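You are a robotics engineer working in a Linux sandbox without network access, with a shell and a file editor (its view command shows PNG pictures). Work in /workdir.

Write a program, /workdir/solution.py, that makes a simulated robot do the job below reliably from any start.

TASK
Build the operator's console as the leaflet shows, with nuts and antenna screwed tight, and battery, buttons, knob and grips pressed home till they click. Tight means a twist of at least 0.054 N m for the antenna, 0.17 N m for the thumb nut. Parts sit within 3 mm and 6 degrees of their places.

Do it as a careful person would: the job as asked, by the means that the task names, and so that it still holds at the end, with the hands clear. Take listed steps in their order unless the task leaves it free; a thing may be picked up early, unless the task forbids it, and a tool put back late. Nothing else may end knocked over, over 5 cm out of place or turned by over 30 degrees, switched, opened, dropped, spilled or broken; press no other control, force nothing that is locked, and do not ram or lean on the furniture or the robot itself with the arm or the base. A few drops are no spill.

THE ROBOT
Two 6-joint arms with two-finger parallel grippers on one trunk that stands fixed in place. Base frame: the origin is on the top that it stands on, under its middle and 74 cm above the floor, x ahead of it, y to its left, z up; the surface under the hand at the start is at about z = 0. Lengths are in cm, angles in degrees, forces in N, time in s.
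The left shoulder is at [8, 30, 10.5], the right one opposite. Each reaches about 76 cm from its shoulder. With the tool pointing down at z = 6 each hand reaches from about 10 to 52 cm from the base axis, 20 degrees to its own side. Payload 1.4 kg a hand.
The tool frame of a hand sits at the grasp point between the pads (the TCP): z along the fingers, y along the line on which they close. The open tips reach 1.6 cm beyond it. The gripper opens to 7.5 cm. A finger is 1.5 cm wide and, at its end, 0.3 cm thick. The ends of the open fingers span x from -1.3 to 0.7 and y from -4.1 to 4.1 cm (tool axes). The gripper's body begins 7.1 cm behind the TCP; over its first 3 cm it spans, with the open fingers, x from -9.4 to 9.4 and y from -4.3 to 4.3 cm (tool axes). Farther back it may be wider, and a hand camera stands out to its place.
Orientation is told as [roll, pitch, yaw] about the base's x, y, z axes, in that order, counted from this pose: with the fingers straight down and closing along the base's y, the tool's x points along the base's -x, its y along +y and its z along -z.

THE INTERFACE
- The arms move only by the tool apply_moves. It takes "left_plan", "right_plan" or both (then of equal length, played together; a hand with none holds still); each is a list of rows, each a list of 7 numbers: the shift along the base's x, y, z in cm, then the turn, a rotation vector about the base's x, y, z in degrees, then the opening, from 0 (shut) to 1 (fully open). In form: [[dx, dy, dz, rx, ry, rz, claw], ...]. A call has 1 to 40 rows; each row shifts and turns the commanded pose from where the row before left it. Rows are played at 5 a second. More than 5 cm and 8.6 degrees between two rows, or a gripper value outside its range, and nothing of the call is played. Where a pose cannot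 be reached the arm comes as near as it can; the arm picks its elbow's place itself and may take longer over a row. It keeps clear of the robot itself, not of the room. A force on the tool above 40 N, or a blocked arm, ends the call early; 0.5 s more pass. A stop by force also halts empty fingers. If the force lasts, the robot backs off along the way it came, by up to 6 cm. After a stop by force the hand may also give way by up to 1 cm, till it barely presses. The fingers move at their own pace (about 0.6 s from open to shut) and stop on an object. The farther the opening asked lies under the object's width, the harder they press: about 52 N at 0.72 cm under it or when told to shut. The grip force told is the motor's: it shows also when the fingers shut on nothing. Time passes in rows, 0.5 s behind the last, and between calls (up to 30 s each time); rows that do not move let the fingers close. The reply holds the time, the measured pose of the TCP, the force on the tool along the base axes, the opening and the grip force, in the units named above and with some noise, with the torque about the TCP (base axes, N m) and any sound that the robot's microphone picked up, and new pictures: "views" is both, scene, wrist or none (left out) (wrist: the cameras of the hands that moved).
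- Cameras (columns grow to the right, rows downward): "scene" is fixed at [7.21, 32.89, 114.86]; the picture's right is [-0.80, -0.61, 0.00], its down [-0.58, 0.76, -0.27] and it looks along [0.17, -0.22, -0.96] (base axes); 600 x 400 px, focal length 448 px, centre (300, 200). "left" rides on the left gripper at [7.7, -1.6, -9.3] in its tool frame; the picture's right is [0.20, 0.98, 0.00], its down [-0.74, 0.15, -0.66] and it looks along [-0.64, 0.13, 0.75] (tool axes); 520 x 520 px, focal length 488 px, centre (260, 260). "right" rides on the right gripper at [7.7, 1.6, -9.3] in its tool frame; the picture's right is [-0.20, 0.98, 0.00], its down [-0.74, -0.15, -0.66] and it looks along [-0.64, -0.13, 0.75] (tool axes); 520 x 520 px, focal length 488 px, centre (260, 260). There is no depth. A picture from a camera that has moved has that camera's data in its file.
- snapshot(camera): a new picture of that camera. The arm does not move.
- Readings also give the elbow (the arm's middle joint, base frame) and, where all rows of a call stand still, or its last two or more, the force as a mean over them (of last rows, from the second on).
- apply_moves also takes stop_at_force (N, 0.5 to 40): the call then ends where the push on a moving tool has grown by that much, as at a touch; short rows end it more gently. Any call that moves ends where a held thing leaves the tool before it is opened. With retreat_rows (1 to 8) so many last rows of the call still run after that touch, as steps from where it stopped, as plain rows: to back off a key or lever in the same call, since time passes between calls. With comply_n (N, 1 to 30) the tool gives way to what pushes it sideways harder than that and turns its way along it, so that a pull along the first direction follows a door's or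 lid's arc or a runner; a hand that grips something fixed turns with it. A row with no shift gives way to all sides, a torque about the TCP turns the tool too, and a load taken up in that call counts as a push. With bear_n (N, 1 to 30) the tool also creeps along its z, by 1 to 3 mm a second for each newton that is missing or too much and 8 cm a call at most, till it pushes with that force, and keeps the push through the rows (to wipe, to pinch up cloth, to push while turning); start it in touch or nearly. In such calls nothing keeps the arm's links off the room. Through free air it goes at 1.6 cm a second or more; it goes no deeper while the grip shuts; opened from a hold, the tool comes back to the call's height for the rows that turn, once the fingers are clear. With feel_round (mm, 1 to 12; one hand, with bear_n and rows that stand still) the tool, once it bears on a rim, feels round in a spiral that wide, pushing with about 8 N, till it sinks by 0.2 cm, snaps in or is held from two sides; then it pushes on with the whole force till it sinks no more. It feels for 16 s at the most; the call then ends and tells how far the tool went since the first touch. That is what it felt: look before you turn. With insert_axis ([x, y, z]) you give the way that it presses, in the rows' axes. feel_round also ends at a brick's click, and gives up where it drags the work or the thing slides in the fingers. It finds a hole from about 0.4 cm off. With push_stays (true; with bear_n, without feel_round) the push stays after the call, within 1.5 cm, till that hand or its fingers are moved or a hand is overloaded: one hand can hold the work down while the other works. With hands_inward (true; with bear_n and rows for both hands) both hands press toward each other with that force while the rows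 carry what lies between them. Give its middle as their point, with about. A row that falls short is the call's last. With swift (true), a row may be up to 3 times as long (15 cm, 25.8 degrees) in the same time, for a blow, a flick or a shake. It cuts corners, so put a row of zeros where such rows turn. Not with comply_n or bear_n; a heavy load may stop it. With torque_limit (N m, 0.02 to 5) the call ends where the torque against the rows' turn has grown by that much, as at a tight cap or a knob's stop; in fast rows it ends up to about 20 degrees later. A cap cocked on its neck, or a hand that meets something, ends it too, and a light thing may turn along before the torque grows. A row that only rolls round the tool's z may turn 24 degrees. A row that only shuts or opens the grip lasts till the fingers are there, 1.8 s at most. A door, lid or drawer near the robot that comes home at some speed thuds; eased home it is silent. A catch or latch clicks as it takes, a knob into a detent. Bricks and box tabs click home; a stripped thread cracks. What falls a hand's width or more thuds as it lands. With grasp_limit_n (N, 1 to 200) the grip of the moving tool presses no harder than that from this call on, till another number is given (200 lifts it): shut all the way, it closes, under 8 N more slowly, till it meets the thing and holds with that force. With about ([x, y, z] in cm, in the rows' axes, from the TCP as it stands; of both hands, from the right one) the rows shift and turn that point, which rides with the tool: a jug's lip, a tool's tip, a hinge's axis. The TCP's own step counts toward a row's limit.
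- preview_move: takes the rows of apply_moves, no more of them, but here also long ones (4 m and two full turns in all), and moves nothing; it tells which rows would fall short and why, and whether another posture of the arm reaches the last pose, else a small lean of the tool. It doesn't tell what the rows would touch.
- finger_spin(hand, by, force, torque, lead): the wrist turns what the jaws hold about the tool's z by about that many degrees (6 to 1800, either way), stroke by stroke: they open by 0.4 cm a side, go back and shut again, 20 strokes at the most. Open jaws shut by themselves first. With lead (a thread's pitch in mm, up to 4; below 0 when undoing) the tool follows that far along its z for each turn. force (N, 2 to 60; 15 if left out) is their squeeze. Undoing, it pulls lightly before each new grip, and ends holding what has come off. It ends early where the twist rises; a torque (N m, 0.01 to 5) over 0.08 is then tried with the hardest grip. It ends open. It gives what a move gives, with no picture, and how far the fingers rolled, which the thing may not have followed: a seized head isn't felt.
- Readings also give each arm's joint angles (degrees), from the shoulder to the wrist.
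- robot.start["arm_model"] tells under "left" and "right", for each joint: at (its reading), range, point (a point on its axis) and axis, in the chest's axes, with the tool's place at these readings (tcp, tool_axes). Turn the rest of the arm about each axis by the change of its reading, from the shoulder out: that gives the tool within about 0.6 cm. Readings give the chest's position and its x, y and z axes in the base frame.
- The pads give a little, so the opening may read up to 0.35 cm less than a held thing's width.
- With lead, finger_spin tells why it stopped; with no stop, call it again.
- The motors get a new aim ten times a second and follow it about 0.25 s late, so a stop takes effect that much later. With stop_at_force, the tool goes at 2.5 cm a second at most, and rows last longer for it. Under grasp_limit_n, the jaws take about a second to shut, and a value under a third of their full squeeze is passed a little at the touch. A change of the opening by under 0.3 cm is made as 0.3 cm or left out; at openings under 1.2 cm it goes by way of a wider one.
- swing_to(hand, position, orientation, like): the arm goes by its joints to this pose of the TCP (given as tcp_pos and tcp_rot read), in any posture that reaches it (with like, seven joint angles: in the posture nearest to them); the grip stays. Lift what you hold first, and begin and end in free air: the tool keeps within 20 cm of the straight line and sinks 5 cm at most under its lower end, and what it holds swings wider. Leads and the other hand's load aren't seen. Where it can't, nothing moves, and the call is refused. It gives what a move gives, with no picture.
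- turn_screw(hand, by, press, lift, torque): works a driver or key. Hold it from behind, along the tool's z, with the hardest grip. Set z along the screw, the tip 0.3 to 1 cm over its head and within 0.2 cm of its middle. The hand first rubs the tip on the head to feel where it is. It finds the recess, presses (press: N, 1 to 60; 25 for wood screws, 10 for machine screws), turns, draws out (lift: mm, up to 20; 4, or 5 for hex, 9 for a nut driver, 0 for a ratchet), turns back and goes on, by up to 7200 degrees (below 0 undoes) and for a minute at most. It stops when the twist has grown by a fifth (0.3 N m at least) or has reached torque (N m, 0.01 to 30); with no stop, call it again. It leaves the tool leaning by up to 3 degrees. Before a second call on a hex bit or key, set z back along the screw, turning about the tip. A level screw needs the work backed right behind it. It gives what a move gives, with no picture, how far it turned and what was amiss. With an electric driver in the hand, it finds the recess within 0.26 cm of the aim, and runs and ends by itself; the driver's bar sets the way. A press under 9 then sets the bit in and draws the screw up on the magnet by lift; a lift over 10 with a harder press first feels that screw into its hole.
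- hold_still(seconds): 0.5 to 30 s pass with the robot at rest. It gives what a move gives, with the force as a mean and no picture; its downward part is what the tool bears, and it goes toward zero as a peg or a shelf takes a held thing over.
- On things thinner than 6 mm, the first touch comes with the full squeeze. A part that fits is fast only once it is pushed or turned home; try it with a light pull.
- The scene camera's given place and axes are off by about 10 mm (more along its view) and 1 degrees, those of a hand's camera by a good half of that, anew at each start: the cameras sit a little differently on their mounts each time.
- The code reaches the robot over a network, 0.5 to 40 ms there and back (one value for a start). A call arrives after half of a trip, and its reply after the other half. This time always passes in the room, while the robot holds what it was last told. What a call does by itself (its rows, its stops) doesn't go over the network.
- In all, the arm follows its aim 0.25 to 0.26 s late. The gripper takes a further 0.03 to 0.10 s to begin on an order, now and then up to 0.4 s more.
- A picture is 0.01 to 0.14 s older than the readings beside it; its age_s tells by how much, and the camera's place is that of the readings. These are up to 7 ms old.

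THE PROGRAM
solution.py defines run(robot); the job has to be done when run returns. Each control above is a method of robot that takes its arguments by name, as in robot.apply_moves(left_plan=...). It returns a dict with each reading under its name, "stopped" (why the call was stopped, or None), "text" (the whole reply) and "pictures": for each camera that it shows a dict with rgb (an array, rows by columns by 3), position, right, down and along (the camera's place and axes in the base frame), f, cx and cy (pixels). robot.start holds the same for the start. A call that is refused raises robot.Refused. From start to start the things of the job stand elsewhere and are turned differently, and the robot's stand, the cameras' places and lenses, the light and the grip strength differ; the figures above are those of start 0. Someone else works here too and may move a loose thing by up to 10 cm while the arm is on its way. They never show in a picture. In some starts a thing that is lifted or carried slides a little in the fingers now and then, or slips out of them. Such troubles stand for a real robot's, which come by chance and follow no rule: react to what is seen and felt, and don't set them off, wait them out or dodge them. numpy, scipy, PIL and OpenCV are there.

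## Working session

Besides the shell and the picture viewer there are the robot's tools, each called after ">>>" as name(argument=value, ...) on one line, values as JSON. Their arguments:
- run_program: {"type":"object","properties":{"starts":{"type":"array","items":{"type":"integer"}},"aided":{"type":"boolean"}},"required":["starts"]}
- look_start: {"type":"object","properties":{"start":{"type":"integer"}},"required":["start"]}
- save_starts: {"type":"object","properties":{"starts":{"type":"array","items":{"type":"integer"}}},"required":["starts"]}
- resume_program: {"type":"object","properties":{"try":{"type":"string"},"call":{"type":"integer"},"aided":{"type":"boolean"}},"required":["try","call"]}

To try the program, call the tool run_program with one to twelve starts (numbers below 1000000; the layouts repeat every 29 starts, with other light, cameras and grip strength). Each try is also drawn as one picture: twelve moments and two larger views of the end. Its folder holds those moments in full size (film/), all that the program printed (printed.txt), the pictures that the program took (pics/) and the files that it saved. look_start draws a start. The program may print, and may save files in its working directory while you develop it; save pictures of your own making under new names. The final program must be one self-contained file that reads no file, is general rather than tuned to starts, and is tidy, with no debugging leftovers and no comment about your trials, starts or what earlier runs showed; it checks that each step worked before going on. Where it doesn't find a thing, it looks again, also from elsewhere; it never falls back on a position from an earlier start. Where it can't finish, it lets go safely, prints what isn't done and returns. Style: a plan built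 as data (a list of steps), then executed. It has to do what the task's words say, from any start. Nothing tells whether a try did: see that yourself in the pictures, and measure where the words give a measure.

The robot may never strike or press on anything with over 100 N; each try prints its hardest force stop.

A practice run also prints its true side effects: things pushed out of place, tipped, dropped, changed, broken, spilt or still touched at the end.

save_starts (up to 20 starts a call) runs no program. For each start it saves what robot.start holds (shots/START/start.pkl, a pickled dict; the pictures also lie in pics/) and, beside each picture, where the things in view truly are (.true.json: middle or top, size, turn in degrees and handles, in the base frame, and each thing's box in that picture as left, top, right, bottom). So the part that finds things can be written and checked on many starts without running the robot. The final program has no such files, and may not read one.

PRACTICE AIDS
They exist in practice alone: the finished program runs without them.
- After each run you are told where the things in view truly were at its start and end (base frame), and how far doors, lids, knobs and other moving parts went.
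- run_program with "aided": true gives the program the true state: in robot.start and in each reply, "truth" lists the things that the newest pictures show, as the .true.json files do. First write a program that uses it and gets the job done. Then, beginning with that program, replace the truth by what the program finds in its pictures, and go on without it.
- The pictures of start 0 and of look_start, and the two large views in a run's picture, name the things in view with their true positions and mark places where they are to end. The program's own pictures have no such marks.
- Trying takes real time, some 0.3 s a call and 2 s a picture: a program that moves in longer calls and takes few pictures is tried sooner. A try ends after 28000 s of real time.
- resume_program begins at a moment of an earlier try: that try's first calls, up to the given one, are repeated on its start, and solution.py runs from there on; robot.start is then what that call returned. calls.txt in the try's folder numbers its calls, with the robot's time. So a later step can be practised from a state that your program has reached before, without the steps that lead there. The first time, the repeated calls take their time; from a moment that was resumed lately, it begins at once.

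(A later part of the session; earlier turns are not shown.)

View /workdir/runs/047_start419/film.png

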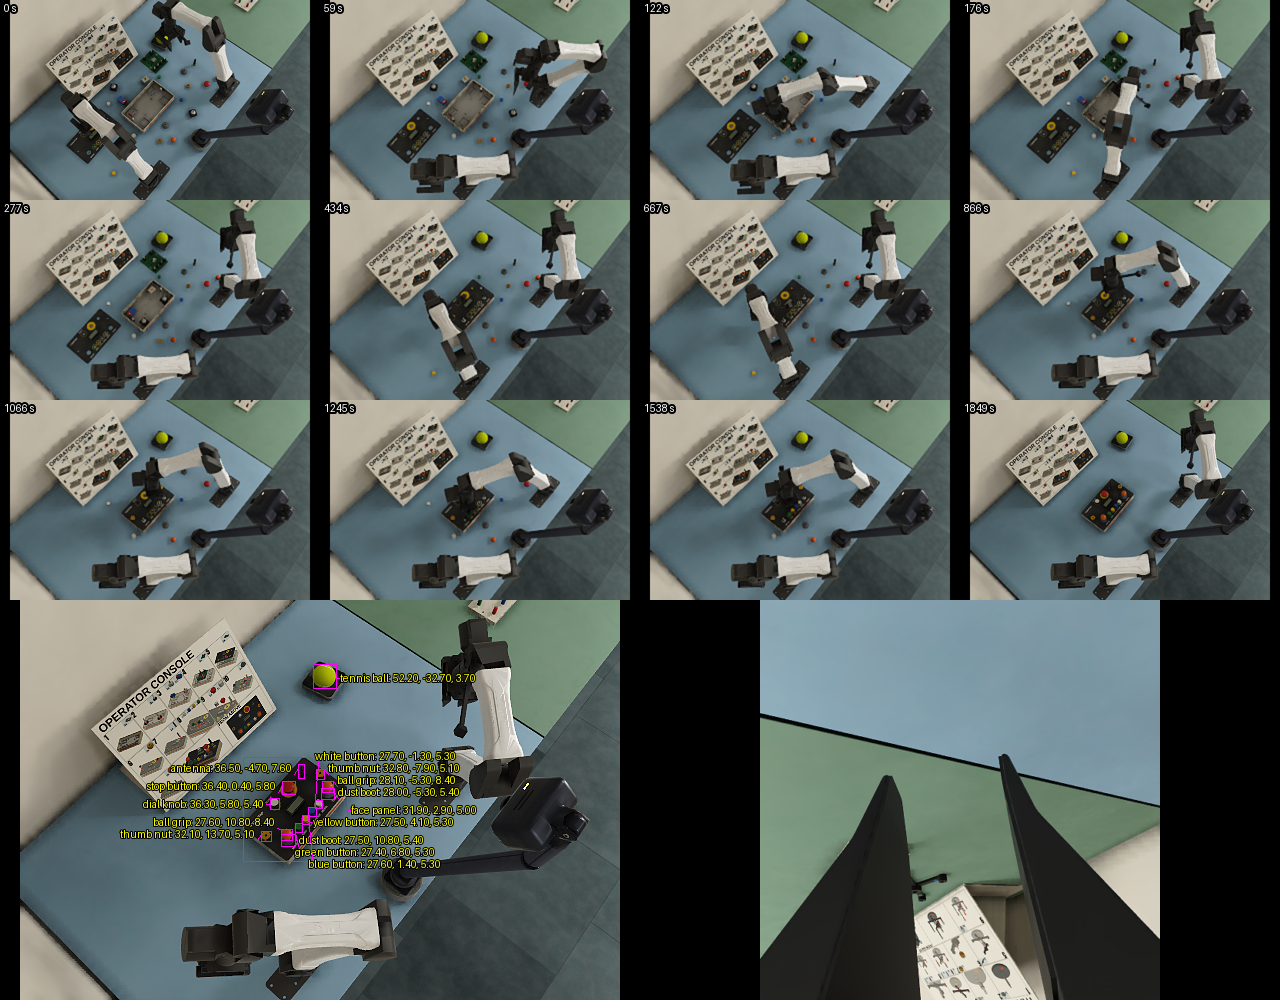

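```bash
cd /workdir; python - <<'E'
import glob
for d in sorted(glob.glob('runs/04[67]_*')):
    c=[l.split() for l in open(d+'/calls.txt')]
    n=[x[3] if len(x)>3 else '' for x in c]
    hits=[c[i][1] for i in range(3,len(n)-2) if n[i:i+3]==['apply_moves','swing_to','swing_to']]
    print(d[5:],hits,end=' | ')
E
```

```text
046_start290 [] | 046_start291 ['366.1', '646.4', '679.2'] | 046_start292 [] | 046_start299 [] | 046_start300 [] | 046_start304 ['292.2'] | 046_start308 [] | 046_start313 [] | 046_start314 [] | 046_start315 [] | 046_start316 [] | 046_start318 [] | 047_start409 [] | 047_start410 [] | 047_start411 [] | 047_start412 [] | 047_start413 [] | 047_start414 [] | 047_start417 [] | 047_start418 [] | 047_start419 [] | 047_start421 [] | 047_start426 [] | 047_start428 [] | 
```

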